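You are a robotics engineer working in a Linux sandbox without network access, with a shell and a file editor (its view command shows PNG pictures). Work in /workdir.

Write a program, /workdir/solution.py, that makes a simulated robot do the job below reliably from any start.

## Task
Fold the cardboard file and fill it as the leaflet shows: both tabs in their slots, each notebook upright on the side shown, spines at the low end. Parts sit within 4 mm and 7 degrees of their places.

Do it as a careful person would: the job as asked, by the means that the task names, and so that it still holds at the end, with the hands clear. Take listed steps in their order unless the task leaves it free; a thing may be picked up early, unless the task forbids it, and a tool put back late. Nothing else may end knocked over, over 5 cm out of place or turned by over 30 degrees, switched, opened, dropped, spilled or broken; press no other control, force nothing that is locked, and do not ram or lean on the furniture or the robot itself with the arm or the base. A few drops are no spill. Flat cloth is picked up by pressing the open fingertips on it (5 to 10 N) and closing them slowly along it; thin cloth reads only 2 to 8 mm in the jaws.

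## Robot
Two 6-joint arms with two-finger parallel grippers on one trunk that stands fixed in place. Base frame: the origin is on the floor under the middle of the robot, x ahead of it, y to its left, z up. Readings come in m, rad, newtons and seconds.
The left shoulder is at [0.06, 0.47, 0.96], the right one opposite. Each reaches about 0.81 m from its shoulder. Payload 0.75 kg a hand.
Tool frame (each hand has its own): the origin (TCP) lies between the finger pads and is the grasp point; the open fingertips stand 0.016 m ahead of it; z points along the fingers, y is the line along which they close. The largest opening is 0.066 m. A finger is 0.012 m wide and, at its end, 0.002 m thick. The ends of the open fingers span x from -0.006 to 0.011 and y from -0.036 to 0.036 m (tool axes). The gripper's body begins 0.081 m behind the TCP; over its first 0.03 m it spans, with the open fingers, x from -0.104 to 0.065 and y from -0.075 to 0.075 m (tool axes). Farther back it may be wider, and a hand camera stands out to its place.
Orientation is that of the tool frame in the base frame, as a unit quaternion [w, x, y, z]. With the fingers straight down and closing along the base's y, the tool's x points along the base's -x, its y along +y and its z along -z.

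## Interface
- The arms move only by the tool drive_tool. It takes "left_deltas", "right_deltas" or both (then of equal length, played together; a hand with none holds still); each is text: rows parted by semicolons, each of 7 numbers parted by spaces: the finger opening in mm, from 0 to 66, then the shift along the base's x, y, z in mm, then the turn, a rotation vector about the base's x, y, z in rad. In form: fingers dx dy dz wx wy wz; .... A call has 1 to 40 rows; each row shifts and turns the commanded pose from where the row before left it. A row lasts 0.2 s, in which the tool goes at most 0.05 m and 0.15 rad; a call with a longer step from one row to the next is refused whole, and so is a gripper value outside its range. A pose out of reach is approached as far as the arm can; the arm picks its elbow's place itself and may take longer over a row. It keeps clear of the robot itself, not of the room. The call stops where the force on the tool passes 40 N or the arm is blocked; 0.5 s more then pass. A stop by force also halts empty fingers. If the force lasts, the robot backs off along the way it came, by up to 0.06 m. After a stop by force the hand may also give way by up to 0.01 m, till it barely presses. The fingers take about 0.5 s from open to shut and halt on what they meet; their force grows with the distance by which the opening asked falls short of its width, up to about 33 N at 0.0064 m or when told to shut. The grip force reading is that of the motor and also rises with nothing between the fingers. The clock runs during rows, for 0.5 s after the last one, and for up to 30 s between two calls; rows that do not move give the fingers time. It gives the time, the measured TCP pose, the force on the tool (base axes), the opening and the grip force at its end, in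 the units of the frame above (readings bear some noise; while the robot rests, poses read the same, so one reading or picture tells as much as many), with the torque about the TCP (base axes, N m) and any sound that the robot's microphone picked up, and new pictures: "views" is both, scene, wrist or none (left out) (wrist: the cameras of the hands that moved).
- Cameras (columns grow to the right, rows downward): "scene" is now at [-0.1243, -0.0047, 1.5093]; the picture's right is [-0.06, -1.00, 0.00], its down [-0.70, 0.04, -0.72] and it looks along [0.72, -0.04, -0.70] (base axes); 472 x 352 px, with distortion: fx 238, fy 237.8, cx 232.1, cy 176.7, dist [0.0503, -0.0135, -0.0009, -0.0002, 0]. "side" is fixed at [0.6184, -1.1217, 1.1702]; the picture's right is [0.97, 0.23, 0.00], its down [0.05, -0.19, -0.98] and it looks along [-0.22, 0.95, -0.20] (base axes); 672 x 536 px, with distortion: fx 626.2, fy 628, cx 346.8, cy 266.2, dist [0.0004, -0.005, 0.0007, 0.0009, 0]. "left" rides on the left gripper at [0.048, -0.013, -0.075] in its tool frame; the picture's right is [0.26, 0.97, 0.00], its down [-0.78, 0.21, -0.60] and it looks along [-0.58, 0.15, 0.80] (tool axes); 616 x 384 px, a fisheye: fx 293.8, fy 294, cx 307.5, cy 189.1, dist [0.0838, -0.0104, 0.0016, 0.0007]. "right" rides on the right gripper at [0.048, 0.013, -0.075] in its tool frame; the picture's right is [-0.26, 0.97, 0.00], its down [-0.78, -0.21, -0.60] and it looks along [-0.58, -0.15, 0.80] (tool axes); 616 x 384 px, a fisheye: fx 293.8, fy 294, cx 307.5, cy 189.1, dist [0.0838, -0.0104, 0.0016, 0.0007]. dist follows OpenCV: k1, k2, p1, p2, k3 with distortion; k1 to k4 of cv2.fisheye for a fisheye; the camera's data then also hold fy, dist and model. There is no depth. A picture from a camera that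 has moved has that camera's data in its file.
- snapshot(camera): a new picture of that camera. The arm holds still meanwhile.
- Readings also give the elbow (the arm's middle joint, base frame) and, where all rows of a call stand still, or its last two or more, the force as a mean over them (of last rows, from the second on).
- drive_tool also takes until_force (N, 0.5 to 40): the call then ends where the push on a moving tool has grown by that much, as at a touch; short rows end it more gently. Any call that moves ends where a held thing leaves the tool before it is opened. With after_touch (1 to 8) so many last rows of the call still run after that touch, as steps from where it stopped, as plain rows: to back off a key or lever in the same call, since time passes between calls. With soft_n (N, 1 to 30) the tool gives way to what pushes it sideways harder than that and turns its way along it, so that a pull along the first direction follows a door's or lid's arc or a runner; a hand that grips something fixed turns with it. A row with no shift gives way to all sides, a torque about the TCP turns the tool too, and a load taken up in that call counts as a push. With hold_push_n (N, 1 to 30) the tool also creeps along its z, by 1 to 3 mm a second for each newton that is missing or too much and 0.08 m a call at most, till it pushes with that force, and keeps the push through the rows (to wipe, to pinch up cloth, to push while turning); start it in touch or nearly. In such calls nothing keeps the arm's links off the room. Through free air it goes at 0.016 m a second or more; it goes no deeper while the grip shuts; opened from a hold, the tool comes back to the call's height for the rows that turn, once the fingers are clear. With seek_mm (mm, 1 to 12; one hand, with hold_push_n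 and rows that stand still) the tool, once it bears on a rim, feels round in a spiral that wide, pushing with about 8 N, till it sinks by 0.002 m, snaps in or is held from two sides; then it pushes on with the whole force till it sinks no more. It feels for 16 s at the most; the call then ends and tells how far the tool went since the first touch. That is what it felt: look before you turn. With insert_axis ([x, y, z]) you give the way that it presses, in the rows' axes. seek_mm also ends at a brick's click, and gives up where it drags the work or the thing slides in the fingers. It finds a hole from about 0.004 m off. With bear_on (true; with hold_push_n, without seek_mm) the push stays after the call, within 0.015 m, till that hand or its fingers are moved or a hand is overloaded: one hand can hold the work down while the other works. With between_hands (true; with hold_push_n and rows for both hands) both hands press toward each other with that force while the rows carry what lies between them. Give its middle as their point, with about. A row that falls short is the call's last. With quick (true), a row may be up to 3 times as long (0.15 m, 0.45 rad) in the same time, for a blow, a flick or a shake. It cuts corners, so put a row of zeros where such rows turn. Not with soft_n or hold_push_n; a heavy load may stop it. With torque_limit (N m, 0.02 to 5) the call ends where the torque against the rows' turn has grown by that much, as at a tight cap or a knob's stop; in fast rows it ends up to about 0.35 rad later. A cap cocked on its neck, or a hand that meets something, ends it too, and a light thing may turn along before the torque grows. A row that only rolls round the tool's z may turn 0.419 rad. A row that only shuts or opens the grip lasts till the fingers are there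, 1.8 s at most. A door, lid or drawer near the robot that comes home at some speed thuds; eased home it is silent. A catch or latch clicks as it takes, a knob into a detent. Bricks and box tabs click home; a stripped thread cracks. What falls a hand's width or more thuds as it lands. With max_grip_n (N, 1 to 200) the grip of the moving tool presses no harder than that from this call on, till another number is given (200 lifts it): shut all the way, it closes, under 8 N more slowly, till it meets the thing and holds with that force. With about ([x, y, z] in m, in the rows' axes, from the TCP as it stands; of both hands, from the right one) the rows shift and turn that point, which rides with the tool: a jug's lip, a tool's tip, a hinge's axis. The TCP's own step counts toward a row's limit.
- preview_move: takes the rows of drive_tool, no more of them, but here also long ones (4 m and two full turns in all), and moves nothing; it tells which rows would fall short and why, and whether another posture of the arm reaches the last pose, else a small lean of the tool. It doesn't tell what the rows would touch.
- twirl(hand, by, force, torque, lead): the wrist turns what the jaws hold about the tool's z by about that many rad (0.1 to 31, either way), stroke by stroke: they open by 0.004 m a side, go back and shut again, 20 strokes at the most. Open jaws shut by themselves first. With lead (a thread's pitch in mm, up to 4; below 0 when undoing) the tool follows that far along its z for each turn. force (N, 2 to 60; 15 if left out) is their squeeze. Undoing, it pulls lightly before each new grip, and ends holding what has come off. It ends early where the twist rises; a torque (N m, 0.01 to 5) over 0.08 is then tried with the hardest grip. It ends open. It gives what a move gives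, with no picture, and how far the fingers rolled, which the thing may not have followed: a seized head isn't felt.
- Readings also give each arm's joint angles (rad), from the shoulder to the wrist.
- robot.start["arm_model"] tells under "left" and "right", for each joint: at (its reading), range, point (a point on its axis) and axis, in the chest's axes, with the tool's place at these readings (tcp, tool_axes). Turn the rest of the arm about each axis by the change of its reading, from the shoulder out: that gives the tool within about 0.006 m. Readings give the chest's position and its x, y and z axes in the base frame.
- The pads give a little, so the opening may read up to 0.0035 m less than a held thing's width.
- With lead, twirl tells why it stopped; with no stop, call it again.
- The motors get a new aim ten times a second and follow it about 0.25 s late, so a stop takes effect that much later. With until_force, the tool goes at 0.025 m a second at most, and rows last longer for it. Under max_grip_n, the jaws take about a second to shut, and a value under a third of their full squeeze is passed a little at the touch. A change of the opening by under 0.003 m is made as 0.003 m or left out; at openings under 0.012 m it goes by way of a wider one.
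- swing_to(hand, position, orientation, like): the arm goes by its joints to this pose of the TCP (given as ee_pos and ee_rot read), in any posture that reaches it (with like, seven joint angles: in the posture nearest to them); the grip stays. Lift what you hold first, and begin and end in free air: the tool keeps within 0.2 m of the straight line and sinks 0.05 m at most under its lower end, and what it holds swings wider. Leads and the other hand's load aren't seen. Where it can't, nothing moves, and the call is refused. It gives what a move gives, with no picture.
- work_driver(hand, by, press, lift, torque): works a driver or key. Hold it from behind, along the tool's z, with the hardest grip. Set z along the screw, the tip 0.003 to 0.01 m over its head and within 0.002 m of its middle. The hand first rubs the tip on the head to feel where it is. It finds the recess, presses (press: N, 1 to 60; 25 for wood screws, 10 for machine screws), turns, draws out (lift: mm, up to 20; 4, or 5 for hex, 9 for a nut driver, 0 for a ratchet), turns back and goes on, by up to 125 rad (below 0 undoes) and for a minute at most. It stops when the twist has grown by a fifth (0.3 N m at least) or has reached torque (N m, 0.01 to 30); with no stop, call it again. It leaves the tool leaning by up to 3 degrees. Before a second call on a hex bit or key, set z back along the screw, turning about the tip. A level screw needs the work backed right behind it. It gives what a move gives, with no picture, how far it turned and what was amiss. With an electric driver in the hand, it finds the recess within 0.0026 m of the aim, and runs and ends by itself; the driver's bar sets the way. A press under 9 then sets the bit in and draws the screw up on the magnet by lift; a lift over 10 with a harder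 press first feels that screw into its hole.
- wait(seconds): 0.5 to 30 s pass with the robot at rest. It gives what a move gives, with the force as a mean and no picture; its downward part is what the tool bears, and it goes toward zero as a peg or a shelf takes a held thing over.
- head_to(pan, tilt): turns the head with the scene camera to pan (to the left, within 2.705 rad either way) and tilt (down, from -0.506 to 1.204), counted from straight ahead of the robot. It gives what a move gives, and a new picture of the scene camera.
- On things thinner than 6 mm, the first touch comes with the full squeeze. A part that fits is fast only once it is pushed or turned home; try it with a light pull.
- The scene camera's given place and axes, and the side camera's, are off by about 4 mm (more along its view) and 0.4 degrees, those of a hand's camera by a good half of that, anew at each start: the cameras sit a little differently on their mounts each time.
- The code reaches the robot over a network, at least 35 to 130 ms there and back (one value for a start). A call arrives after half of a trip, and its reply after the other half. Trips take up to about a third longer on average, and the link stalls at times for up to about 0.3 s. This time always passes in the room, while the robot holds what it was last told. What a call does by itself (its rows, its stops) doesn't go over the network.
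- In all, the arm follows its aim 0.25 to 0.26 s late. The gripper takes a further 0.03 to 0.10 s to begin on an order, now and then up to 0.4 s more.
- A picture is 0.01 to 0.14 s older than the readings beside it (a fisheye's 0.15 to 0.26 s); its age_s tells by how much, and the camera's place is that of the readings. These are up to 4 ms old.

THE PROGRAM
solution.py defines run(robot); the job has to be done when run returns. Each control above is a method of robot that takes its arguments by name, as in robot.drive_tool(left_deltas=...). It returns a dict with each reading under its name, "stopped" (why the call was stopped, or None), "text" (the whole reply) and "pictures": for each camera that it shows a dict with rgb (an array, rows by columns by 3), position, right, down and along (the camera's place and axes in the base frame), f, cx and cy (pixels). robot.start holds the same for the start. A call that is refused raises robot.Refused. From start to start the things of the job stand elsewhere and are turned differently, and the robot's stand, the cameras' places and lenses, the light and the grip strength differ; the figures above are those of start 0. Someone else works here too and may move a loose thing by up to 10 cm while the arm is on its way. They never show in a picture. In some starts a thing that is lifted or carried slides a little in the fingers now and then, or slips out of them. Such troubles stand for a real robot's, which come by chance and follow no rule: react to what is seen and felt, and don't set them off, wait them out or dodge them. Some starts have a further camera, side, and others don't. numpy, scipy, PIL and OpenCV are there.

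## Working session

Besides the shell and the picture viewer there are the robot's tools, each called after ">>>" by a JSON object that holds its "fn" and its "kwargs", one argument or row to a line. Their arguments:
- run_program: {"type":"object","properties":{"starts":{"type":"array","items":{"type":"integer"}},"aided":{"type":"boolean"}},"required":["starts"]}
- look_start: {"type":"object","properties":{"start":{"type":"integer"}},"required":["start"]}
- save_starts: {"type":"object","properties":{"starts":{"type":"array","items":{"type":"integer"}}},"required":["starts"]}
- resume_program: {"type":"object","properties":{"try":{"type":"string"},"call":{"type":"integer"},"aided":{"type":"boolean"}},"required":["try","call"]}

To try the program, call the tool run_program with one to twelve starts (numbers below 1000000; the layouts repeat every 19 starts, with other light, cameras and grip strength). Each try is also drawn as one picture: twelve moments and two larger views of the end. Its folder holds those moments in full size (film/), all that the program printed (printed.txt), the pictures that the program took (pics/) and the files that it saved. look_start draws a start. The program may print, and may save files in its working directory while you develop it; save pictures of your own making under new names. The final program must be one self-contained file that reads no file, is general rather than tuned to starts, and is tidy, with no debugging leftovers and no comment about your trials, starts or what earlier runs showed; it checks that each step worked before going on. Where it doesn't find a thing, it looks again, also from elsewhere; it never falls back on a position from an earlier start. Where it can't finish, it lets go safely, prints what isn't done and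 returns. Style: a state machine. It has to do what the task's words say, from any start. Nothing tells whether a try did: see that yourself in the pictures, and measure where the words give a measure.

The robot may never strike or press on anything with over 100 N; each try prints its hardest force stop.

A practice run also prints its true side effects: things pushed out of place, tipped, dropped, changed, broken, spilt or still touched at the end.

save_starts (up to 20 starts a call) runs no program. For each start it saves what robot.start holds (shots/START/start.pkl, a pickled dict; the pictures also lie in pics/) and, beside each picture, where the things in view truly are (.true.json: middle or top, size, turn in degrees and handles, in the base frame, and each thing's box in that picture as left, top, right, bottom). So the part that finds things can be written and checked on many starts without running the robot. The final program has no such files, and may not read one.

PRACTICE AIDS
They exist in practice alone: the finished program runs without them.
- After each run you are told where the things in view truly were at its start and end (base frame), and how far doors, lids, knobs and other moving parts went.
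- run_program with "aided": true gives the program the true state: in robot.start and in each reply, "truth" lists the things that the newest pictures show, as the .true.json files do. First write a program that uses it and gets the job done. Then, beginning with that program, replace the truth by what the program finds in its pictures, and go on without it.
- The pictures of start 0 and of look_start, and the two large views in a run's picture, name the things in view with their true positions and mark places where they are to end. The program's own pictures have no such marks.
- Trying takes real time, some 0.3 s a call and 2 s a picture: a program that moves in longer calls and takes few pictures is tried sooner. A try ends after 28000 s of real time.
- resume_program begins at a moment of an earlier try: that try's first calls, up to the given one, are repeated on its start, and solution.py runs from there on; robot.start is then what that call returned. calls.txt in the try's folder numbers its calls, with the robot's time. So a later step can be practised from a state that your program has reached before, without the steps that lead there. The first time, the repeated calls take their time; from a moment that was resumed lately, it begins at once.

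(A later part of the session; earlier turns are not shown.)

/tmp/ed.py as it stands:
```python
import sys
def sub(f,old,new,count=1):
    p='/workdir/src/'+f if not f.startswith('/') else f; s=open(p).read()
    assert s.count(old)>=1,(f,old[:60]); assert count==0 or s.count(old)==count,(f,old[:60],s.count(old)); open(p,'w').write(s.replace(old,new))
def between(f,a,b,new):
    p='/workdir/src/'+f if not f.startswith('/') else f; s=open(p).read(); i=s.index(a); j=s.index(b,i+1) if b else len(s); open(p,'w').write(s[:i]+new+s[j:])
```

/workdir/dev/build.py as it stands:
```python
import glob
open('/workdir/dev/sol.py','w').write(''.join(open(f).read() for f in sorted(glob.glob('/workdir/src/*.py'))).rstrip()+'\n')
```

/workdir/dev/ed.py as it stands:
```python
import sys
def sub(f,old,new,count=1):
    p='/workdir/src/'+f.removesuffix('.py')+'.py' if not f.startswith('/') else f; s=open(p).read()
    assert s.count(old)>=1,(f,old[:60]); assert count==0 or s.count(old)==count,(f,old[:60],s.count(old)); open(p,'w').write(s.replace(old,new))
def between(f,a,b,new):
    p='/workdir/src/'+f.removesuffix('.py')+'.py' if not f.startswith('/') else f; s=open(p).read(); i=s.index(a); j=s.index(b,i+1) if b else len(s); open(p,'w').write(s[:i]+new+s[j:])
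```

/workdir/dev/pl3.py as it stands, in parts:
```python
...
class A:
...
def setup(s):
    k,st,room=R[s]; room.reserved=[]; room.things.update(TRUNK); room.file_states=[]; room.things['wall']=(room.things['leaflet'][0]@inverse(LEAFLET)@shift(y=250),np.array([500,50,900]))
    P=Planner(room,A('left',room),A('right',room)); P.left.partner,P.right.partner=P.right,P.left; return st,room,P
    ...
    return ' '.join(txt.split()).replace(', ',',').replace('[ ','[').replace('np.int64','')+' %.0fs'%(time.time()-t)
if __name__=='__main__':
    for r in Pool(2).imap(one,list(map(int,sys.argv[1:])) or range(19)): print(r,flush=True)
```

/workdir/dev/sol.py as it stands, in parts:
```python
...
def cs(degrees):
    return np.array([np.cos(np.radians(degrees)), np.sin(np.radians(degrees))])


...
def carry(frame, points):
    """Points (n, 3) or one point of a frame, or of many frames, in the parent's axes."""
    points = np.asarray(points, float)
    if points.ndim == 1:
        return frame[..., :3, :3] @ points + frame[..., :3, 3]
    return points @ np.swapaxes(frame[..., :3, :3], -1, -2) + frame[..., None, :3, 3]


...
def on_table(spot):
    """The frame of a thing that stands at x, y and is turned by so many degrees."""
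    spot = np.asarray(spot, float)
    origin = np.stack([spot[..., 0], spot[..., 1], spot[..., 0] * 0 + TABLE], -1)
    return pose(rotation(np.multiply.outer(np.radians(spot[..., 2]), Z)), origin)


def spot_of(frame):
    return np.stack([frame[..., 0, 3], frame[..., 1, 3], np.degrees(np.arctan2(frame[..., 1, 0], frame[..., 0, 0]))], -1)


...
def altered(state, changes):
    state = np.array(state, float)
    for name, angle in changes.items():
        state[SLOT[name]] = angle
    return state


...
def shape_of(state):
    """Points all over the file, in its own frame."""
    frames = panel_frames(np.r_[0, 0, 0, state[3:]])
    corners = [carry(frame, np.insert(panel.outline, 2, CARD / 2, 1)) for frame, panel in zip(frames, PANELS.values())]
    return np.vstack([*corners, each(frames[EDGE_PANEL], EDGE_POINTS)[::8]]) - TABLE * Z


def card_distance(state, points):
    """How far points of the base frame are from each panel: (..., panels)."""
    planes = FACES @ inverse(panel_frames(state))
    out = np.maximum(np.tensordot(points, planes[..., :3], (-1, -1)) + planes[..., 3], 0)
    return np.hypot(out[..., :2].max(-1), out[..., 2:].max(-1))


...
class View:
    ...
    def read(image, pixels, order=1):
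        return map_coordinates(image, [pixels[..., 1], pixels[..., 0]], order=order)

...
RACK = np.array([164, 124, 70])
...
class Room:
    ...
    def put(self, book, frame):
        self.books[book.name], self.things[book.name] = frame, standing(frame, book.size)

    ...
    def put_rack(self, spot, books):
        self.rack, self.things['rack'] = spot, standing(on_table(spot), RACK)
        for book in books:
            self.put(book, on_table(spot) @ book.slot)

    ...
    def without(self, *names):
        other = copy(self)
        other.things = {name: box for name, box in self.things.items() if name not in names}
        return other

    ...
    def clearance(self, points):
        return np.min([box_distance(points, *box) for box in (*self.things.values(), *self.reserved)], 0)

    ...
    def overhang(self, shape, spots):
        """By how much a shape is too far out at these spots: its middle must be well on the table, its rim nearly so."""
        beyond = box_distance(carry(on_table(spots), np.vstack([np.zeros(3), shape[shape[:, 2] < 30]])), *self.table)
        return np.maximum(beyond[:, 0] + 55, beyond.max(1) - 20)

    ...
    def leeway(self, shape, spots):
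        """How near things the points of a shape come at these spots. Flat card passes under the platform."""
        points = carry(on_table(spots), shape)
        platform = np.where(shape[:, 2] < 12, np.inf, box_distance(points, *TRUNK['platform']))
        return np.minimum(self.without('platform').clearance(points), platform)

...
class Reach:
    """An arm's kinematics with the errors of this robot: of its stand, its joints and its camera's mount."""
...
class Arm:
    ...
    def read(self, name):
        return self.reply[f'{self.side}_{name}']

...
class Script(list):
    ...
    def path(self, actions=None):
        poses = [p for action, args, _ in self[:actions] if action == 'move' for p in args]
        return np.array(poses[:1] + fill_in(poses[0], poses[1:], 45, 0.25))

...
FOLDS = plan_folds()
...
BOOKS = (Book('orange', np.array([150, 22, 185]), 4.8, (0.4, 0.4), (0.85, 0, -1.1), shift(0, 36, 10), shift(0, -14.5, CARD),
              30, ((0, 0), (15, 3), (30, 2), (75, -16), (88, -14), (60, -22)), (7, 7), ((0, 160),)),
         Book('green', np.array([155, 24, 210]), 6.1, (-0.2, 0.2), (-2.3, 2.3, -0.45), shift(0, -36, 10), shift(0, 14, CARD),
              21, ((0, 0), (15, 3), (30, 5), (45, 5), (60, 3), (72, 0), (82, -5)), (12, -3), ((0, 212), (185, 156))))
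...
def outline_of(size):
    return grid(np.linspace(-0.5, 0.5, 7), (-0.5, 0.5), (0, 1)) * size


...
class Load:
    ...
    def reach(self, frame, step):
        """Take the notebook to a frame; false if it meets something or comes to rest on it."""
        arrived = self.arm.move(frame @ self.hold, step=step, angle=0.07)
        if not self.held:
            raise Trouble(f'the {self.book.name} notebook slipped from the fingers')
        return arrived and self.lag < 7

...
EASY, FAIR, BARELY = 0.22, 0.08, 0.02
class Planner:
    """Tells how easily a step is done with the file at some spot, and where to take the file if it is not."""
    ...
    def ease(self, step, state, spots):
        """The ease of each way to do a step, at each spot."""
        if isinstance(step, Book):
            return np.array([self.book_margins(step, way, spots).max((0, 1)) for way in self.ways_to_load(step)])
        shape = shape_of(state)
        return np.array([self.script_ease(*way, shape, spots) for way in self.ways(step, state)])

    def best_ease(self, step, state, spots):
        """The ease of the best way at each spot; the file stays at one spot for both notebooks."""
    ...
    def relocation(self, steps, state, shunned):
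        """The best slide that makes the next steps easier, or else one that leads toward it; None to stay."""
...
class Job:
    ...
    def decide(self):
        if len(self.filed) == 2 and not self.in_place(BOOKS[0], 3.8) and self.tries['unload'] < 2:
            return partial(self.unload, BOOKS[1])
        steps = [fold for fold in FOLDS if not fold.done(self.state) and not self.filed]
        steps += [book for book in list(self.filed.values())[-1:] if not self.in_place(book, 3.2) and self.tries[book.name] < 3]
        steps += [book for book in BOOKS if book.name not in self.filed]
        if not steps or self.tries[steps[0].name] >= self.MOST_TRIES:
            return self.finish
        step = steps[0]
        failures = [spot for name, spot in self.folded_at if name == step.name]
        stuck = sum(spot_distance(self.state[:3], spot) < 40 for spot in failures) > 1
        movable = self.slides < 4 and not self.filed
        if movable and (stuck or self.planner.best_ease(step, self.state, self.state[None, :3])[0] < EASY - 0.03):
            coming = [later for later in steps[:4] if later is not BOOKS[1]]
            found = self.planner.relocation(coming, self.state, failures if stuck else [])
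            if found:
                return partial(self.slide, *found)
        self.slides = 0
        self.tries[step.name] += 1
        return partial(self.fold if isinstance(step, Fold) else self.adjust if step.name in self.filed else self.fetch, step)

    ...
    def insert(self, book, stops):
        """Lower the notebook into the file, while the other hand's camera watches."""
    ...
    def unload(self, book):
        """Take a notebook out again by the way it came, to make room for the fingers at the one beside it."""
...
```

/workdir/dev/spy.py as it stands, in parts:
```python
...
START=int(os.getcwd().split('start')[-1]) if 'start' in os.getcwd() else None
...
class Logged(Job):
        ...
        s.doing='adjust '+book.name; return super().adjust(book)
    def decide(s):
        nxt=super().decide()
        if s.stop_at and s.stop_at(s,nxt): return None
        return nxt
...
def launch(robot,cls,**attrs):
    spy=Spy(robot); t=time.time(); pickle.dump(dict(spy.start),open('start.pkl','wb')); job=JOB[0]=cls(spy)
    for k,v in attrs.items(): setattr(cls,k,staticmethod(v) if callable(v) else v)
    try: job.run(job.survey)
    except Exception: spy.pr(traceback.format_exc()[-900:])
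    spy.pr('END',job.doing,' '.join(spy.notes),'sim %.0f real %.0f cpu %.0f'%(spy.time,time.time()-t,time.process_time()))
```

```bash
cd /workdir && cat src/60_moves.py
```

```text
# ------------------------------------------------------------ folding moves
# A move is a script of fingertip poses in the file's frame: z along the fingers, y as they close.

FINGER_BACK = np.array([(s * x, -y, -z) for s in (-1, 1) for x, y, z in ((6, 2, 0), (10, 12.5, 20), (14, 29, 45))])


class Script(list):
    """Actions of an arm that move one panel of the file, with all that hangs on it."""

    def __init__(self, state, panel):
        super().__init__()
        self.state, self.panel = state, panel
        self.carried = (HERE,)  # the frames that the whole file passes through
        self.aloft = None       # poses of the hand, and where parts of the file then stand high
        self.approach = None    # how many actions bring the hand to the card
        self.holds = []         # grips for the other hand, of which one must hold the file meanwhile

    def go(self, *poses, opening=None, step=20, angle=0.1):
        self.append(('move', poses, dict(opening=opening, step=step, angle=angle)))
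        return self

    def engage(self):
        self.approach = self.approach or len(self)
        return self

    def do(self, action, *args):
        self.engage().append((action, args, {}))
        return self

    def path(self, actions=None):
        poses = [p for action, args, _ in self[:actions] if action == 'move' for p in args]
        return np.array(poses[:1] + fill_in(poses[0], poses[1:], 45, 0.25))

    def card_gaps(self, path, panels):
        """How near the gripper's body comes to some panels, for both ways round."""
        balls = carry(shift(z=TABLE) @ np.array([path, path @ FLIP]), BODY[:, :3])
        gaps = card_distance(np.r_[0, 0, 0, self.state[3:]], balls) - BODY[:, 3:]
        return gaps[..., panels].min((1, 2, 3), initial=np.inf)

    def margins(self, arm, spots):
        """How easily an arm plays this with the file at some spots: by flip, wrist posture and spot."""
        path, approach = self.path(), self.path(self.approach)
        pushed = [('ear', s, self.panel[1]) for s in (FIRST, SECOND) if self.panel[0] == 'outer']
        still = [self.panel not in ('floor', *lineage(name)) and name not in pushed for name in PANELS]
        gaps = np.minimum(self.card_gaps(approach, slice(None)), self.card_gaps(path, still))
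        files = on_table(spots)[:, None]
        margins = np.minimum(arm.reach.margins(files @ path, arm.room), 0.13 + 0.015 * gaps[:, None, None])
        if self.aloft:
            fair = margins.max((0, 1)) > 0
            gaps = arm.reach.link_gaps(files[fair] @ self.aloft[0], carry(files[fair], self.aloft[1])).min(1)
            margins[..., fair] = np.minimum(margins[..., fair], 0.008 * (gaps - 70))
        return margins

    def hold_margins(self, arm, spots):
        """How easily the other arm takes each hold, clear of this one: by hold and spot."""
        files, path, out = on_table(spots)[:, None], self.path(), []
        mine = body_balls(path)
        for hold in self.holds:
            tip = hold.path()[-1:]
            margin, others = hold.margins(arm.partner, spots).max((0, 1)), body_balls(tip)
            fair = files[margin > 0]
            links = np.minimum(arm.reach.link_gaps(fair @ path[::2], carry(fair, others[:, :3])).min(1),
                               arm.partner.reach.link_gaps(fair @ tip, carry(fair, mine[::3, :3]))[:, 0])
            margin[margin > 0] = np.minimum(margin[margin > 0], 0.008 * (links - 90))
            out.append(np.minimum(margin, 0.01 * ball_gaps(mine, others).min()))
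        return np.array(out)


def hand(tip, along, closing):
    z = unit(along)
    y = unit(closing - z * (z @ closing))
    return pose(np.array([np.cross(y, z), y, z]).T, tip)


def back(tip, distance):
    return tip @ shift(z=-distance)


def up(tip, distance):
    return shift(z=distance) @ tip


def face_hold(point, heading):
    """The fingers lie on both faces of the flat card and point along a heading."""
    return hand((*point, CARD / 2), (*cs(heading), 0), Z)


def at_angle(state, name, hold):
    """Where a hold on a panel is, as a function of that panel's crease."""
    return lambda angle: panel_frame(name, altered(state, {name: angle})) @ hold


def sweep(where, start, end, n=5):
    return [where(angle) for angle in np.linspace(start, end, n)]


def hook_ear(state, s, press, grip):
    """One fingertip holds the side down while the other lifts the low ear by its edge."""
    crease = np.array([-EAR_X, 58 * s, 0])
    anchor, ear = crease + (30, 0, CARD), EAR_TIP - EAR_X

    def jaws(angle, gap=0):
        edge = crease + (ear + gap) * np.array([-cs(angle)[0], 0, cs(angle)[1]])
        closing = unit(edge - anchor)
        return hand((anchor + edge) / 2, closing * closing[2] - Z, closing)

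    script = Script(state, ('ear', s, LOW)).go(up(jaws(0), 70), opening=64).go(up(jaws(0, 6), 12)).go(jaws(0, 6), step=4)
    script.do('press', press).do('grip', 38, grip).do('press', 20).go(*sweep(jaws, 0, 65)[1:], angle=0.05)
    return script.do('pause', 1).do('loosen').go(up(jaws(65), 70))


def scoop(state, name, edge, heading, slope, depth, nip, spare):
    """Slide one finger under a panel's edge and shut on it while raising it to the hand's slope."""
    rest = state[SLOT[name]]
    slope = max(slope, rest)
    tip = at_angle(state, name, face_hold(edge, heading))(slope)
    along, normal = tip[:3, 2], tip[:3, 1]
    inward = unit(np.cross(panel_frame(name, state)[:3, :3] @ PANELS[name].axis, Z))
    inward *= np.sign(inward @ along)

    def rim(angle):
        return at_angle(state, name, shift(*edge))(angle)[:3, 3]

    def under(angle, opening):
        return pose(tip[:3, :3], rim(angle) + deep * along + opening / 2 * normal)

    lowest = (FINGER_BACK @ tip[2, :3]).min()
    deep = np.clip((rim(rest)[2] + lowest - 2) / -along[2], 2, depth)
    angles = np.linspace(rest, slope, 5)
    wedge = deep * np.tan(np.radians(slope - angles)) + CARD
    wide = np.clip(wedge[0] + spare, 24, 64)
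    before = shift(*-(18 + deep * (along @ inward)) * inward) @ under(rest, wide)
    closing = np.linspace(wide, wedge[0], 4)[1:]
    script = Script(state, name).go(up(before, 60), opening=wide).go(before).go(under(rest, wide), step=8)
    script.go(*[under(rest, w) for w in closing], opening=closing, step=50).do('grip', 0, nip)
    script.go(*map(under, angles[1:], wedge[1:]), step=50)
    script.do('grip', 12).go(back(under(slope, 8), deep - depth), step=5).do('grip', 0, FULL)
    return script, face_hold(edge + depth * cs(heading), heading), slope


def let_go(script, tip, opening, distance):
    return script.do('grip', opening).go(back(tip, distance), up(back(tip, distance), 35))


def start_side(state, s, slope, skew, roll):
    """Roll a flat side up by its low ear, so that a finger fits under it afterwards."""
    side, ear = ('side', s), ('ear', s, LOW)
    script, hold, slope = scoop(state, ear, np.array([-EAR_TIP, 62 * s]), -skew * s, slope, 20, 12, 13)
    script.panel = side

    def at(ear_angle, side_angle):
        return panel_frame(ear, altered(state, {ear: ear_angle, side: side_angle})) @ hold

    end = at(46, 0.38 * roll)
    script.go(at(50, 12), at(40, 25), at(38, roll), angle=0.07).do('pause', 0.5).go(at(38, 0.6 * roll), end)
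    return let_go(script, end, 22, 45)


def raise_side(state, s, x, skew, slope):
    name = 'side', s
    script, hold, slope = scoop(state, name, np.array([x, s * side_top(x)]), (skew - 90) * s, slope, 36, 22, 22)
    at = at_angle(state, name, hold)
    script.go(*sweep(at, slope, 102, 6)).do('pause', 0.5).go(*sweep(at, 102, 54))
    return let_go(script, at(54), 24, 60)


def fold_side(state, s, skew, slope):
    """Fold a side well past upright, or it springs out of the walls later.

    The fingers lie across the low ear's crease and keep it flat, so that it does not meet the floor.
    """
    name = 'side', s
    script, hold, slope = scoop(state, name, np.array([-93 - skew / 6, 87 * s]), (skew - 90) * s, slope, 28, 22, 22)
    at = at_angle(state, name, hold)
    script.go(*sweep(at, slope, 124, 7)).do('pause', 0.5).go(*sweep(at, 124, 68))
    return let_go(script, at(68), 26, 55)


def fold_ear(state, s, e, skew, far=122, rest=68):
    """Grip an ear from above and turn it far enough to stay near an angle."""
    name, top = ('ear', s, e), 142 if e == TALL else 79
    heading = -s * (90 + e * skew)
    at = at_angle(state, name, face_hold((e * (116 - skew / 4), s * (top - 20)), heading))
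    start = at(state[SLOT[name]])
    script = Script(state, name).go(back(start, 65), opening=24).go(start, step=10).do('grip', 0, FULL)
    script.go(*sweep(at, state[SLOT[name]], far, 8)).do('pause', 0.5).go(*sweep(at, far, rest))
    return script.do('grip', 14).go(back(at(rest), 65))


def take_side(state, s, x, skew, panel='floor', depth=25):
    """Grip a raised side by its faces."""
    at = at_angle(state, ('side', s), face_hold((x, s * (side_top(x) - depth)), (skew - 90) * s))
    rest = at(state[SLOT['side', s]])
    return Script(state, panel).go(back(rest, depth + 47), opening=36).go(rest, step=12).do('grip', 0, FULL), at, rest


def fold_outer_wall(state, e, s, x, skew, slide):
    """Stand the file on its end: the table folds the strip that lies on it."""
    script, _, rest = take_side(state, s, x, skew * e)
    t = np.linspace(0, 1, 7)
    lift, angle = (15, 96) if e == TALL else (9, 103)
    way = np.outer(t, -e * slide * X) + np.outer(np.minimum(2 * t, (2 + t) / 3), lift * Z)
    script.carried = pose(origin=way) @ hinge((e * WALL_X[e][0], 0, 0), e * Y, angle * t)
    tipped = script.carried @ rest
    strip = [along_strip(-e, strip_angles(state, -e), d) for d in np.linspace(-40, WALL_X[-e][3] - WALL_X[-e][2], 4)]
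    script.aloft = tipped, carry(script.carried, [(-e * x, 0, z) for x, z in strip])
    script.go(*tipped).do('pause', 1).go(*tipped[::-1])
    return script.do('grip', 36).go(back(rest, 72))


def along_strip(e, angles, distance):
    """How far out and how high a point of the inner wall is."""
    x = WALL_X[e]
    lengths = (x[1] - x[0], x[2] - x[1], distance)
    return np.array([x[0], CARD / 2]) + cs(np.cumsum(angles)) @ lengths


def over_end(e, point, pitch, across=True):
    """A hand in the middle plane; at a pitch of 90 it points down, at less it points inward."""
    along = np.array([-e * cs(pitch)[0], 0, -cs(pitch)[1]])
    return hand((e * point[0], 0, point[1]), along, Y if across else np.cross(Y, along))


def holds_for(state, e):
    """How the other hand may keep the file from sliding while one end is worked on."""
    places = ((10, 30), (10, 0), (25, 55), (0, -25)) if e == TALL else ((55, 15), (45, 40), (65, -10), (66, -35))
    holds = [take_side(state, s, x, skew * e)[0] for s in (FIRST, SECOND) for x, skew in places]
    return holds + [take_low_wall(state, skew)[0] for skew in (0, 30, -30) if e == TALL and latched(state, LOW)]


def take_low_wall(state, skew):
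    tip = hand((3.4 - WALL_X[LOW][0] - 40 * cs(state[SLOT['outer', LOW]])[0], 0, 34), (0, cs(skew)[1], -cs(skew)[0]), X)
    return Script(state, 'floor').go(back(tip, 95), opening=40).go(tip, step=12).do('grip', 0, FULL), tip


def curl_wall(state, e, pitch, skew):
    """Push the strip up with shut fingers, over and down into the file, so that it bends at its top."""
    outer, bent = state[SLOT['outer', e]], strip_angles(state, e)[1:].sum()
    spot, beyond, stands = (80, 70, (76, 75, 72, 65, 55)) if e == TALL else (36, 50, (100, 97, 90, 80, 68))
    first = np.clip(outer + bent - 10, 25, pitch)
    under = over_end(e, (0, 0), first)
    under = pose(rotation(np.radians(skew) * unit(np.cross(under[:3, 2], Y)) * e)) @ under
    over = pose(rotation(np.radians(0.35 * skew) * X * e)) @ over_end(e, (0, 0), pitch)

    def at(outer, bend, gap=0):
        x, z = along_strip(e, (outer, 0.93 * bend, 0.07 * bend), spot) + (5.5 + gap) * cs(outer + bend - 90)
        return shift(e * x, 0, z) @ blend(under, over, np.interp(outer + bend, (first + 10, 190), (0, 1)))

    start = at(outer, bent, 10)
    shapes = [(stand, bend) for stand, bend in zip(stands, (20, 55, 100, 130, 161)) if bend > bent + 15]
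    script = Script(state, ('outer', e)).go(back(start, beyond), opening=0).go(start, step=12).engage()
    for a, b in zip([(outer, bent), *shapes], shapes):
        script.go(*[at(*shape) for shape in np.linspace(a, b, 3)[1:]], step=9)
    script.holds = holds_for(state, e)
    return script.do('pause', 0.5).go(up(at(*shapes[-1], 10), 2 * spot + 15), step=12)


def straddle_wall(state, e, pitch, stand):
    """Put the open fingers over the curled strip and stand it up between them; gives where the outer one then is."""
    rest = strip_angles(state, e)
    wide, gap, height = (64, 14, 34) if e == TALL else (40, 7, 13)

    def apex(outer):
        return along_strip(e, (outer, 0, 0), WALL_X[e][1] - WALL_X[e][2])

    def over(point, pitch, deep, gap):
        return over_end(e, point + (CARD / 2 + gap - wide / 2) * cs(pitch - 90) - deep * cs(pitch), pitch, False)

    touch = (wide - 6) * np.tan(np.radians(rest.sum() - 90 - pitch))
    deep = max(touch + 8, 0.4 * (wide - 6))
    script = Script(state, ('outer', e)).go(over(apex(rest[0]), pitch, min(touch, 0) - 45, gap), opening=wide)
    script.go(over(apex(rest[0]), pitch, touch - 8, gap), step=12).engage()
    script.go(*[over(apex(rest[0] + t * (stand - rest[0])), pitch + t * (90 - pitch),
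                     deep + t * (0.68 * (wide - 6) - deep), gap * max(0, 1 - 3 * t)) for t in np.linspace(0, 1, 7)], step=8)
    finger = max(WALL_X[e][0], apex(stand)[0]) + CARD / 2
    script.holds = holds_for(state, e)
    return script.go(upright(e, finger, wide, height), step=6).do('go_on_alone'), finger


def upright(e, outer_finger, opening, height):
    return over_end(e, (outer_finger - opening / 2, height), 90, False)


def seat_tab(script, e, finger, height):
    """Let the tab drop into its slot, then stroke down the doubled wall, which takes the inner one home.

    A wall that has not latched springs against both fingers, and the file would come up with them.
    """
    script.do('grip', 14).go(upright(e, finger, 10, height)).do('grip', 0, 5)
    script.go(upright(e, finger, 10, height - 8), step=2).do('pause', 0.5).do('hold_unless_clicked')
    script.do('grip', 14, FULL).do('grip', 20).do('grip', 40)
    return script.go(upright(e, finger + 18, 40, height), upright(e, finger + 18, 40, 152 if e == TALL else 92))


def latch_low_wall(state, pitch):
    script, finger = straddle_wall(state, LOW, pitch, 92)
    for opening in (33, 29, 26, 22, 19, 16, 13, 10):
        script.go(upright(LOW, finger, opening, 13), opening=opening, step=50)
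    return seat_tab(script.do('grip', 0, FULL), LOW, finger, 14)


def latch_tall_wall(state, pitch, stand):
    """The wall leans while the fingers close: the tab then digs in and bends the second crease, but does not jam."""
    def astride(outer, opening):
        point = (WALL_X[TALL][0], CARD / 2) + 38 * cs(outer) + (opening - CARD) / 2 * cs(outer + 90)
        return over_end(TALL, point, outer, False)

    script, finger = straddle_wall(state, TALL, pitch, stand)
    shut = WALL_X[TALL][0] + CARD / 2
    for opening in (57, 52, 47, 42, 37, 33, 29, 26):
        script.go(upright(TALL, np.interp(opening, (10, 116 - stand), (shut, finger)), opening, 34), opening=opening, step=50)
    script.go(astride(72, 26), step=6, angle=0.06)
    for opening in (22, 19, 16, 13):
        script.go(astride(72, opening), opening=opening)
    script.do('grip', 0, FULL).do('press', 8).go(astride(82, 10), astride(94, 10), step=4, angle=0.05).do('pause', 0.5)
    return seat_tab(script.do('grip', 13).do('grip', 0).do('press', 0), TALL, shut, 40)


def stand_side(state, s, x, skew):
    """Bring a side upright, so that its ears slide into the doubled end walls."""
    script, at, _ = take_side(state, s, x, skew, ('side', s), 30)
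    script.do('press', 9).go(*sweep(at, state[SLOT['side', s]], 95), step=8).do('pause', 0.5)
    return script.go(at(90)).do('press', 0).do('grip', 24).go(back(at(90), 75))


def ways_to_slide(state, carried):
    """Scripts that slide the file through some frames: by a flat strip's edges, by a side or by the low wall."""
    goal, scripts = carried[-1], []

    def add(script, tip, opening, retreat):
        script.carried = carried
        script.go(*carried @ up(tip, 3), goal @ tip, step=18, angle=0.08).do('grip', opening).go(back(goal @ tip, retreat))
        scripts.append(script)

    for pitch in (90, 110, 70):
        for e, x in ((LOW, 188), (TALL, 245), (TALL, 315)):
            if abs(np.cumsum(strip_angles(state, e))[::2]).max() < 9:
                tip = over_end(e, (x, 0.5), pitch)
                script = Script(state, 'floor').go(up(tip, 60), opening=WIDE).go(up(tip, 12)).go(tip, step=4)
                add(script.do('press', 4).do('grip', 0, 22).do('press', 0), tip, WIDE, 60)
    for s in (FIRST, SECOND):
        for x, skew in ((30, 0), (40, 35), (20, -35)) if state[SLOT['side', s]] > 33 else ():
            script, _, tip = take_side(state, s, x, skew)
            add(script, tip, 30, 72)
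    for skew in (0, 30, -30) if latched(state, LOW) else ():
        add(*take_low_wall(state, skew), 40, 95)
    return scripts


END_WORD = {LOW: 'low', TALL: 'tall'}
Fold = namedtuple('Fold', 'name done moves result')


def above(angles):
    """A test for whether any of some creases has passed its angle."""
    return lambda state: any(state[SLOT[name]] > angle for name, angle in angles.items())


def out_of_the_way(ear, side_folded, state):
    return state[SLOT[ear]] < 45 or side_folded(state)


def moves(make, *choices):
    return lambda state: [make(state, *choice) for choice in choices]


def plan_folds():
    """The folds in their order: how to tell that one is done, the ways to do it, and what it leaves."""
    sides, folds = ((FIRST, 'first'), (SECOND, 'second')), []
    for s, word in sides:
        side, low = ('side', s), ('ear', s, LOW)
        ways = [(s, *way, roll) for roll in (58, 52) for way in ((52, 15), (55, 25), (48, 0), (58, 35))]
        folds += [Fold(f'lift the {word} low ear', above({low: 19, side: 13}), moves(hook_ear, (s, 9, 13), (s, 4, 16), (s, 14, 22)), {low: 30}),
                  Fold(f'lift the {word} side', above({side: 13}), moves(start_side, *ways), {side: 22})]
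    for s, word in sides:
        ways = [(s, x, skew, slope) for slope in (55, 65) for x, skew in ((45, 20), (70, 0), (45, 40), (70, -20))]
        folds.append(Fold(f'raise the {word} side', above({('side', s): 38}), moves(raise_side, *ways), {('side', s): 48}))
        ways = [(s, *way) for way in ((40, 62), (28, 58), (50, 66), (40, 70), (15, 58), (28, 68))]
        done = above({('side', s): 57, **{('ear', other, TALL): 30 for other, _ in sides}})
        low, unbend = ('ear', s, LOW), [(s, LOW, skew, -8, 20) for skew in (15, 35, 0, 50)]
        folds += [Fold(f'ease back the {word} low ear', partial(out_of_the_way, low, done), moves(fold_ear, *unbend), {low: 22}),
                  Fold(f'fold the {word} side', done, moves(fold_side, *ways), {('side', s): 64, low: 17})]
    for e, end in ((TALL, 'tall'), (LOW, 'low')):
        for s, word in sides:
            ways = [(s, e, skew) for skew in (15, 35, 0, 50)]
            folds.append(Fold(f'fold the {word} {end} ear', above({('ear', s, e): 42}), moves(fold_ear, *ways), {('ear', s, e): 63}))
    for e, word, holds in ((TALL, 'tall', ((40, 45), (20, 35), (66, 55), (40, 55))), (LOW, 'low', ((0, 20), (-20, 10), (40, 30)))):
        ways = [(e, s, *hold, slide) for slide in (0, 110, 220) for hold in holds for s in (FIRST, SECOND)]
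        folds.append(Fold(f'raise the {word} wall', above({('outer', e): 28}), moves(fold_outer_wall, *ways),
                          {('outer', e): 35 if e == TALL else 47}))
    latches = {LOW: moves(latch_low_wall, (55,), (62,)),
               TALL: moves(latch_tall_wall, *[(pitch, stand) for pitch in (55, 62) for stand in (62, 66)])}
    for e, word, curled in ((LOW, 'low', (53, 68, 14)), (TALL, 'tall', (45, 84, 2))):
        strip = ('outer', e), ('top', e), ('inner', e)
        ways = [(e, pitch, skew) for skew in (0, 35, -35, 65, -65) for pitch in (98, 72)]
        shut = {**dict(zip(strip, (86, 89, 90))), **{('ear', s, e): 86 for s, _ in sides}}
        folds += [Fold(f'curl the {word} wall', partial(curled_over, e=e), moves(curl_wall, *ways), dict(zip(strip, curled))),
                  Fold(f'latch the {word} wall', partial(latched, e=e), latches[e], shut)]
    for s, word in sides:
        ways = [(s, x, skew) for x in (30, 0) for skew in (0, 25, -25, 45, -45)]
        folds.append(Fold(f'stand the {word} side', above({('side', s): 85}), moves(stand_side, *ways),
                          {('side', s): 90, ('outer', LOW): 90, ('outer', TALL): 90}))
    return folds


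FOLDS = plan_folds()
```

```bash
cd /workdir && cat > dev/edit.py <<'EOF'
from ed import *
sub('80_job',"BOOKS[0], 3.8","BOOKS[0], 3.5")
EOF
python3 dev/edit.py && python3 dev/build.py && cat > dev/pl8.py <<'EOF'
"""Monte Carlo plan simulation"""
from pl3 import *
import copy as cp
def one(s,seed):
    st,room,P=setup(s); room=cp.deepcopy(room); P=Planner(room,A('left',room),A('right',room)); P.left.partner,P.right.partner=P.right,P.left
    rng=np.random.default_rng(seed); st=st.copy(); t=time.time(); steps=FOLDS+list(BOOKS); kind=rng.integers(3); txt='L%d s%d k%d'%(s,seed,kind)
    for arm in (P.left,P.right): arm.reach=Reach(arm.side,Reach.SPREAD*rng.normal(size=18)*0.7)
    for _ in range(200):
        a=rng.uniform(0,360); d=np.r_[rng.uniform(40,100)*cs(a),rng.uniform(-40,40)]
        if kind==1 and room.overhang(shape_of(st),(st[:3]+d)[None])[0]<-15 and room.leeway(shape_of(st),(st[:3]+d)[None]).min()>5: st[:3]+=d; break
        if kind==2:
            o=room.without('rack','orange','green'); r=room.rack+d
            if o.overhang(outline_of(RACK),r[None])[0]<-25 and o.clearance(carry(on_table(r),outline_of(RACK))).min()>10 and card_distance(st,carry(on_table(r),outline_of(RACK))).min()>10: room.put_rack(r,BOOKS); txt+=' rack%s'%r.round().astype(int); break
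    txt+=' %s:'%st[:3].round().astype(int); n=0; bad=0
    for i,f in enumerate(steps):
        for hop in range(4):
            if P.best_ease(f,st,st[None,:3])[0]>EASY-0.03 or f is BOOKS[1]: break
            r=P.relocation([x for x in steps[i:i+4] if x is not BOOKS[1]],st,[])
            if r is None: break
            st=st.copy(); st[:3]=spot_of(on_table(st[:3])@r[1].carried[-1])+rng.normal(size=3)*(4,4,2); n+=1; last=i
        e=P.ease(f,st,st[None,:3])[:,0].max()
        if e<0.12: txt+=' %d%s(%.2f)'%(i,st[:3].round().astype(int),e)
        if e<0.04: bad=1; pickle.dump((st,room,P.left.reach.errors,P.right.reach.errors,i),open('/tmp/dead_%d_%d.pkl'%(s,seed),'wb')); break
        if isinstance(f,Fold):
            st=altered(st,f.result)
            for _ in range(20):
                d=rng.normal(size=3)*((12,12,4) if i in (14,15,17,19) else (5,5,2))
                if room.leeway(shape_of(st),(st[:3]+d)[None]).min()>0: st[:3]+=d; break
        else: room.put(f,on_table(st[:3])@f.place)
    return ' '.join(txt.split()).replace('[ ','[')+' n%d %.0fs'%(n,time.time()-t)+' DEAD'*bad
if __name__=='__main__':
    seed=int(sys.argv[1])
    while True:
        for s in list(map(int,sys.argv[2:])):
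            seed+=1
            try: print(one(s,seed),flush=True)
            except Exception: print(s,seed,traceback.format_exc()[-400:],flush=True)
EOF
python3 - <<'EOF'
import re
s=open('/workdir/dev/spy.py').read()
s=s.replace("""    def decide(s):
""","""    def unload(s,book):
        s.doing='unload '+book.name; s.robot.notes.append('UNLOAD STOP'); return super().unload(book)
    fake=(); faked=0
    def in_place(s,book,within):
        if START in s.fake and book is BOOKS[0] and (len(s.filed)==2 and s.faked==0 or s.faked==1 and within==3.2 and len(s.filed)==1): s.faked+=1; return False
        return super().in_place(book,within)
    def decide(s):
""")
open('/workdir/dev/spy.py','w').write(s)
EOF
cat > solution.py <<'EOF'
import sys
sys.path.insert(0,'/workdir/dev')
from spy import *
def run(robot):
    launch(robot,Logged,MOST_TROUBLES=8,fake=(262,255))
EOF
(OMP_NUM_THREADS=1 nice -n 15 timeout 2700 python3 dev/pl8.py 0 16 14 13 8 9 0 1 7 3 12 > dev/mc1.txt 2>&1 &) ; sleep 100; cat dev/mc1.txt
```

```text
L16 s1 k1 [317 274 -27]: n11 56s
```

>>> {"fn": "run_program", "kwargs": {
  "starts": [262,265,255,282],
  "aided": true
}}

```text
start 262: the program ran to its end; ended at 1560 s after 875 calls; force stops 0; side effects: none; picture: runs/098_start262/film.png
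truly, at the start (base frame, m): cardboard file middle [0.361, 0.37, 0.741], turned -85.0 degrees; orange notebook middle [0.398, -0.095, 0.842], turned 6.0 degrees; green notebook middle [0.405, -0.167, 0.855], turned 6.0 degrees; blue plug middle [0.432, -0.529, 0.746], turned 0.0 degrees; cardboard file second side middle [0.443, 0.366, 0.741], turned to -0.0 degrees (shut 90.0, open 0.0); cardboard file first side middle [0.28, 0.351, 0.741], turned to -0.0 degrees (shut 90.0, open 0.0); cardboard file second side low ear middle [0.409, 0.482, 0.741], turned to 0.0 degrees (shut 90.0, open 0.0); cardboard file first side low ear middle [0.292, 0.472, 0.741], turned to 0.0 degrees (shut 90.0, open 0.0); cardboard file low outer wall middle [0.349, 0.496, 0.741], turned to 0.0 degrees (shut 90.0, open 0.0); cardboard file second side tall ear middle [0.46, 0.271, 0.741], turned to 0.0 degrees (shut 90.0, open 0.0); cardboard file first side tall ear middle [0.281, 0.255, 0.741], turned to 0.0 degrees (shut 90.0, open 0.0); green plug middle [0.53, -0.527, 0.746], turned 0.0 degrees; cardboard file low wall top middle [0.346, 0.528, 0.741], turned to -0.0 degrees (shut 90.0, open 0.0); cardboard file tall outer wall middle [0.375, 0.213, 0.741], turned to 0.0 degrees (shut 90.0, open 0.0); cardboard file low inner wall middle [0.343, 0.56, 0.741], turned to -0.0 degrees (shut 90.0, open 0.0); green plug middle [0.582, -0.535, 0.746], turned 0.0 degrees
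truly, at the end (base frame, m): cardboard file middle [0.256, 0.04, 0.741], turned 80.0 degrees; orange notebook middle [0.271, 0.038, 0.835], turned 80.0 degrees; green notebook middle [0.243, 0.042, 0.848], turned 80.0 degrees; cardboard file low wall top middle [0.24, -0.053, 0.8], turned to 84.0 degrees (shut 90.0, open 0.0); cardboard file second side low ear middle [0.222, -0.05, 0.768], turned to 89.0 degrees (shut 90.0, open 0.0); cardboard file low outer wall middle [0.239, -0.056, 0.771], turned to 89.5 degrees (shut 90.0, open 0.0); cardboard file low inner wall middle [0.241, -0.049, 0.772], turned to 95.2 degrees (shut 90.0, open 0.0); cardboard file first side low ear middle [0.258, -0.056, 0.768], turned to 89.0 degrees (shut 90.0, open 0.0); cardboard file second side middle [0.228, 0.057, 0.791], turned to 90.6 degrees (shut 90.0, open 0.0); cardboard file tall wall top middle [0.272, 0.133, 0.862], turned to 93.6 degrees (shut 90.0, open 0.0); cardboard file first side middle [0.289, 0.046, 0.791], turned to 90.6 degrees (shut 90.0, open 0.0); cardboard file tall inner wall middle [0.272, 0.129, 0.803], turned to 86.1 degrees (shut 90.0, open 0.0); cardboard file second side tall ear middle [0.255, 0.136, 0.8], turned to 89.0 degrees (shut 90.0, open 0.0); cardboard file tall outer wall middle [0.273, 0.136, 0.802], turned to 89.8 degrees (shut 90.0, open 0.0); cardboard file first side tall ear middle [0.289, 0.13, 0.8], turned to 89.1 degrees (shut 90.0, open 0.0); notebook rack middle [0.401, -0.132, 0.775], turned -84.0 degrees
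truly, parts that move: cardboard file second side turns from 90 (shut) to 0 (open) degrees: -0 at the start, -0 to 123.6 on the way, 90.6 at the end; cardboard file first side turns from 90 (shut) to 0 (open) degrees: -0 at the start, -0 to 121.7 on the way, 90.6 at the end; cardboard file second side low ear turns from 90 (shut) to 0 (open) degrees: 0 at the start, 0 to 116.2 on the way, 89 at the end; cardboard file first side low ear turns from 90 (shut) to 0 (open) degrees: 0 at the start, 0 to 120.4 on the way, 89 at the end; cardboard file low outer wall turns from 90 (shut) to 0 (open) degrees: 0 at the start, 0 to 97 on the way, 89.5 at the end; cardboard file second side tall ear turns from 90 (shut) to 0 (open) degrees: 0 at the start, -1 to 117.1 on the way, 89 at the end; cardboard file first side tall ear turns from 90 (shut) to 0 (open) degrees: 0 at the start, -1.7 to 118.5 on the way, 89.1 at the end; cardboard file low wall top turns from 90 (shut) to 0 (open) degrees: -0 at the start, -0.2 to 123.4 on the way, 84 at the end

start 265: the program ran to its end; ended at 1588 s after 874 calls; force stops 0; side effects: none; picture: runs/098_start265/film.png
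truly, at the start (base frame, m): cardboard file middle [0.414, 0.311, 0.741], turned -117.0 degrees; orange notebook middle [0.367, -0.15, 0.842], turned 11.0 degrees; green notebook middle [0.381, -0.221, 0.855], turned 11.0 degrees; cardboard file tall outer wall middle [0.341, 0.171, 0.741], turned to 0.0 degrees (shut 90.0, open 0.0); cardboard file first side tall ear middle [0.285, 0.257, 0.741], turned to 0.0 degrees (shut 90.0, open 0.0); cardboard file second side tall ear middle [0.444, 0.175, 0.741], turned to 0.0 degrees (shut 90.0, open 0.0); cardboard file tall wall top middle [0.312, 0.115, 0.741], turned to -0.0 degrees (shut 90.0, open 0.0); cardboard file first side middle [0.337, 0.339, 0.741], turned to -0.0 degrees (shut 90.0, open 0.0); cardboard file second side middle [0.481, 0.263, 0.741], turned to -0.0 degrees (shut 90.0, open 0.0); cardboard file tall inner wall middle [0.283, 0.059, 0.741], turned to -0.0 degrees (shut 90.0, open 0.0); notebook rack middle [0.374, -0.186, 0.775], turned -79.0 degrees; cardboard file first side low ear middle [0.412, 0.433, 0.741], turned to 0.0 degrees (shut 90.0, open 0.0); cardboard file second side low ear middle [0.516, 0.38, 0.741], turned to 0.0 degrees (shut 90.0, open 0.0); cardboard file low outer wall middle [0.473, 0.424, 0.741], turned to 0.0 degrees (shut 90.0, open 0.0); file leaflet middle [0.681, 0.223, 0.873], turned -83.0 degrees; cardboard file low wall top middle [0.488, 0.452, 0.741], turned to -0.0 degrees (shut 90.0, open 0.0)
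truly, at the end (base frame, m): cardboard file middle [0.303, -0.001, 0.741], turned 110.0 degrees; orange notebook middle [0.318, 0.004, 0.835], turned 110.0 degrees; green notebook middle [0.29, -0.006, 0.848], turned 110.0 degrees; blue plug middle [0.482, -0.579, 0.746], turned 0.0 degrees; green plug middle [0.58, -0.577, 0.746], turned 0.0 degrees; green plug middle [0.632, -0.585, 0.746], turned 0.0 degrees; file leaflet middle [0.681, 0.223, 0.873], turned -83.0 degrees
truly, parts that move: cardboard file tall outer wall turns from 90 (shut) to 0 (open) degrees: 0 at the start, -1.4 to 90.9 on the way, 89.8 at the end; cardboard file first side tall ear turns from 90 (shut) to 0 (open) degrees: 0 at the start, -1 to 119.5 on the way, 89 at the end; cardboard file second side tall ear turns from 90 (shut) to 0 (open) degrees: 0 at the start, 0 to 112.1 on the way, 89 at the end; cardboard file tall wall top turns from 90 (shut) to 0 (open) degrees: -0 at the start, -0.2 to 156.7 on the way, 93.8 at the end; cardboard file first side turns from 90 (shut) to 0 (open) degrees: -0 at the start, -0 to 122.1 on the way, 90.6 at the end; cardboard file second side turns from 90 (shut) to 0 (open) degrees: -0 at the start, -0.1 to 124.3 on the way, 90.6 at the end; cardboard file tall inner wall turns from 90 (shut) to 0 (open) degrees: -0 at the start, -0.2 to 99.4 on the way, 85.9 at the end; cardboard file first side low ear turns from 90 (shut) to 0 (open) degrees: 0 at the start, 0 to 119.8 on the way, 89 at the end
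The file is folded and filled.

start 255: the program ran to its end; ended at 1698 s after 933 calls; force stops 0; side effects: none; picture: runs/098_start255/film.png
truly, at the start (base frame, m): cardboard file middle [0.306, 0.155, 0.741], turned -50.0 degrees; orange notebook middle [0.618, -0.105, 0.842], turned 55.0 degrees; green notebook middle [0.676, -0.147, 0.855], turned 55.0 degrees; cardboard file first side tall ear middle [0.306, 0.015, 0.741], turned to 0.0 degrees (shut 90.0, open 0.0); cardboard file tall wall top middle [0.449, -0.015, 0.741], turned to -0.0 degrees (shut 90.0, open 0.0); cardboard file tall inner wall middle [0.489, -0.063, 0.741], turned to -0.0 degrees (shut 90.0, open 0.0); cardboard file second side middle [0.376, 0.199, 0.741], turned to -0.0 degrees (shut 90.0, open 0.0); cardboard file tall outer wall middle [0.408, 0.034, 0.741], turned to 0.0 degrees (shut 90.0, open 0.0); cardboard file first side middle [0.251, 0.094, 0.741], turned to -0.0 degrees (shut 90.0, open 0.0); cardboard file second side low ear middle [0.282, 0.275, 0.741], turned to 0.0 degrees (shut 90.0, open 0.0); cardboard file second side tall ear middle [0.444, 0.131, 0.741], turned to 0.0 degrees (shut 90.0, open 0.0); cardboard file first side low ear middle [0.193, 0.2, 0.741], turned to 0.0 degrees (shut 90.0, open 0.0); cardboard file low outer wall middle [0.225, 0.252, 0.741], turned to 0.0 degrees (shut 90.0, open 0.0); cardboard file low wall top middle [0.204, 0.277, 0.741], turned to -0.0 degrees (shut 90.0, open 0.0); cardboard file low inner wall middle [0.184, 0.301, 0.741], turned to -0.0 degrees (shut 90.0, open 0.0); notebook rack middle [0.647, -0.126, 0.775], turned -35.0 degrees
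truly, at the end (base frame, m): cardboard file middle [0.338, -0.001, 0.741], turned -1.0 degrees; orange notebook middle [0.338, -0.017, 0.835], turned -1.0 degrees; green notebook middle [0.337, 0.015, 0.848], turned 0.0 degrees; cardboard file tall wall top middle [0.432, -0.003, 0.862], turned to 94.9 degrees (shut 90.0, open 0.0); cardboard file low wall top middle [0.243, 0.0, 0.8], turned to 82.6 degrees (shut 90.0, open 0.0); cardboard file first side middle [0.349, -0.033, 0.792], turned to 90.6 degrees (shut 90.0, open 0.0); cardboard file second side middle [0.35, 0.03, 0.792], turned to 90.4 degrees (shut 90.0, open 0.0); cardboard file tall inner wall middle [0.428, -0.003, 0.803], turned to 84.8 degrees (shut 90.0, open 0.0); cardboard file low inner wall middle [0.247, 0.0, 0.772], turned to 96.6 degrees (shut 90.0, open 0.0); cardboard file low outer wall middle [0.24, 0.0, 0.771], turned to 89.5 degrees (shut 90.0, open 0.0); cardboard file tall outer wall middle [0.435, -0.003, 0.802], turned to 89.8 degrees (shut 90.0, open 0.0); cardboard file first side tall ear middle [0.431, -0.02, 0.8], turned to 89.0 degrees (shut 90.0, open 0.0); cardboard file first side low ear middle [0.243, -0.018, 0.768], turned to 89.0 degrees (shut 90.0, open 0.0); cardboard file second side tall ear middle [0.432, 0.015, 0.8], turned to 89.1 degrees (shut 90.0, open 0.0); cardboard file second side low ear middle [0.244, 0.018, 0.768], turned to 89.0 degrees (shut 90.0, open 0.0); file leaflet middle [0.599, 0.36, 0.873], turned -54.0 degrees
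truly, parts that move: cardboard file first side tall ear turns from 90 (shut) to 0 (open) degrees: 0 at the start, -0.5 to 118.3 on the way, 89 at the end; cardboard file tall wall top turns from 90 (shut) to 0 (open) degrees: -0 at the start, -0.2 to 156.9 on the way, 94.9 at the end; cardboard file tall inner wall turns from 90 (shut) to 0 (open) degrees: -0 at the start, -0.2 to 105.7 on the way, 84.8 at the end; cardboard file second side turns from 90 (shut) to 0 (open) degrees: -0 at the start, -0 to 116.7 on the way, 90.4 at the end; cardboard file tall outer wall turns from 90 (shut) to 0 (open) degrees: 0 at the start, -1.1 to 90.7 on the way, 89.8 at the end; cardboard file first side turns from 90 (shut) to 0 (open) degrees: -0 at the start, -0 to 121.9 on the way, 90.6 at the end; cardboard file second side low ear turns from 90 (shut) to 0 (open) degrees: 0 at the start, 0 to 112.9 on the way, 89 at the end; cardboard file second side tall ear turns from 90 (shut) to 0 (open) degrees: 0 at the start, 0 to 118.8 on the way, 89.1 at the end
Trouble: what the hand came for does not look as it did
Trouble: what the hand came for does not look as it did

start 282: the program ran to its end; ended at 520 s after 251 calls; force stops 0; side effects: none; picture: runs/098_start282/film.png
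truly, at the start (base frame, m): cardboard file middle [0.359, 0.267, 0.741], turned -39.0 degrees; orange notebook middle [0.581, -0.05, 0.842], turned 62.0 degrees; green notebook middle [0.645, -0.084, 0.855], turned 62.0 degrees; cardboard file first side middle [0.317, 0.196, 0.741], turned to -0.0 degrees (shut 90.0, open 0.0); cardboard file second side middle [0.419, 0.323, 0.741], turned to -0.0 degrees (shut 90.0, open 0.0); cardboard file first side low ear middle [0.239, 0.288, 0.741], turned to 0.0 degrees (shut 90.0, open 0.0); cardboard file low outer wall middle [0.26, 0.346, 0.741], turned to 0.0 degrees (shut 90.0, open 0.0); cardboard file second side low ear middle [0.312, 0.38, 0.741], turned to 0.0 degrees (shut 90.0, open 0.0); cardboard file first side tall ear middle [0.386, 0.129, 0.741], turned to 0.0 degrees (shut 90.0, open 0.0); cardboard file low wall top middle [0.235, 0.366, 0.741], turned to -0.0 degrees (shut 90.0, open 0.0); cardboard file second side tall ear middle [0.499, 0.269, 0.741], turned to 0.0 degrees (shut 90.0, open 0.0); cardboard file tall outer wall middle [0.482, 0.168, 0.741], turned to 0.0 degrees (shut 90.0, open 0.0); file leaflet middle [0.601, 0.394, 0.873], turned -40.0 degrees; cardboard file low inner wall middle [0.21, 0.386, 0.741], turned to -0.0 degrees (shut 90.0, open 0.0); cardboard file tall wall top middle [0.532, 0.128, 0.741], turned to -0.0 degrees (shut 90.0, open 0.0)
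truly, at the end (base frame, m): cardboard file middle [0.387, 0.121, 0.741], turned -74.0 degrees; orange notebook middle [0.581, -0.05, 0.842], turned 62.0 degrees; green notebook middle [0.645, -0.084, 0.855], turned 62.0 degrees; file leaflet middle [0.601, 0.394, 0.873], turned -40.0 degrees; cardboard file low inner wall middle [0.333, 0.304, 0.742], turned to -0.3 degrees (shut 90.0, open 0.0); cardboard file second side low ear middle [0.409, 0.238, 0.756], turned to 28.3 degrees (shut 90.0, open 0.0); cardboard file low wall top middle [0.342, 0.274, 0.742], turned to -0.1 degrees (shut 90.0, open 0.0); cardboard file low outer wall middle [0.351, 0.243, 0.742], turned to 0.5 degrees (shut 90.0, open 0.0); blue cloth middle [0.389, 0.743, 0.761], its own corners [[0.342, 0.836, 0.741], [0.367, 0.726, 0.741], [0.441, 0.614, 0.741], [0.426, 0.844, 0.744]], 24% lying open
truly, parts that move: cardboard file first side turns from 90 (shut) to 0 (open) degrees: -0 at the start, -0 to 43.3 on the way, 16.7 at the end; cardboard file second side turns from 90 (shut) to 0 (open) degrees: -0 at the start, -0 to 45.7 on the way, 19.1 at the end; cardboard file first side low ear turns from 90 (shut) to 0 (open) degrees: 0 at the start, 0 to 58.2 on the way, 28.5 at the end; cardboard file low outer wall turns from 90 (shut) to 0 (open) degrees: 0 at the start, 0 to 1.5 on the way, 0.5 at the end; cardboard file second side low ear turns from 90 (shut) to 0 (open) degrees: 0 at the start, 0 to 58.2 on the way, 28.3 at the end; cardboard file first side tall ear turns from 90 (shut) to 0 (open) degrees: 0 at the start, 0 to 0 on the way, 0 at the end; cardboard file low wall top turns from 90 (shut) to 0 (open) degrees: -0 at the start, -0.1 to -0 on the way, -0.1 at the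 end; cardboard file second side tall ear turns from 90 (shut) to 0 (open) degrees: 0 at the start, 0 to 0.1 on the way, 0.1 at the end
Trouble: no room to raise the first side
Trouble: no room to raise the first side
Trouble: no room to raise the first side
Trouble: no room to raise the first side
Trouble: no room to raise the first side
Trouble: no room to raise the first side
Not done: raise the first side; fold the first side; raise the second side; fold the second side; fold the first tall ear; fold the second tall ear; fold the first low ear; fold the second low ear; raise the tall wall; raise the low wall; curl the low wall; latch the low wall; curl the tall wall; latch the tall wall; stand the first side; stand the second side; put the orange notebook in its place; put the green notebook in its place.
```

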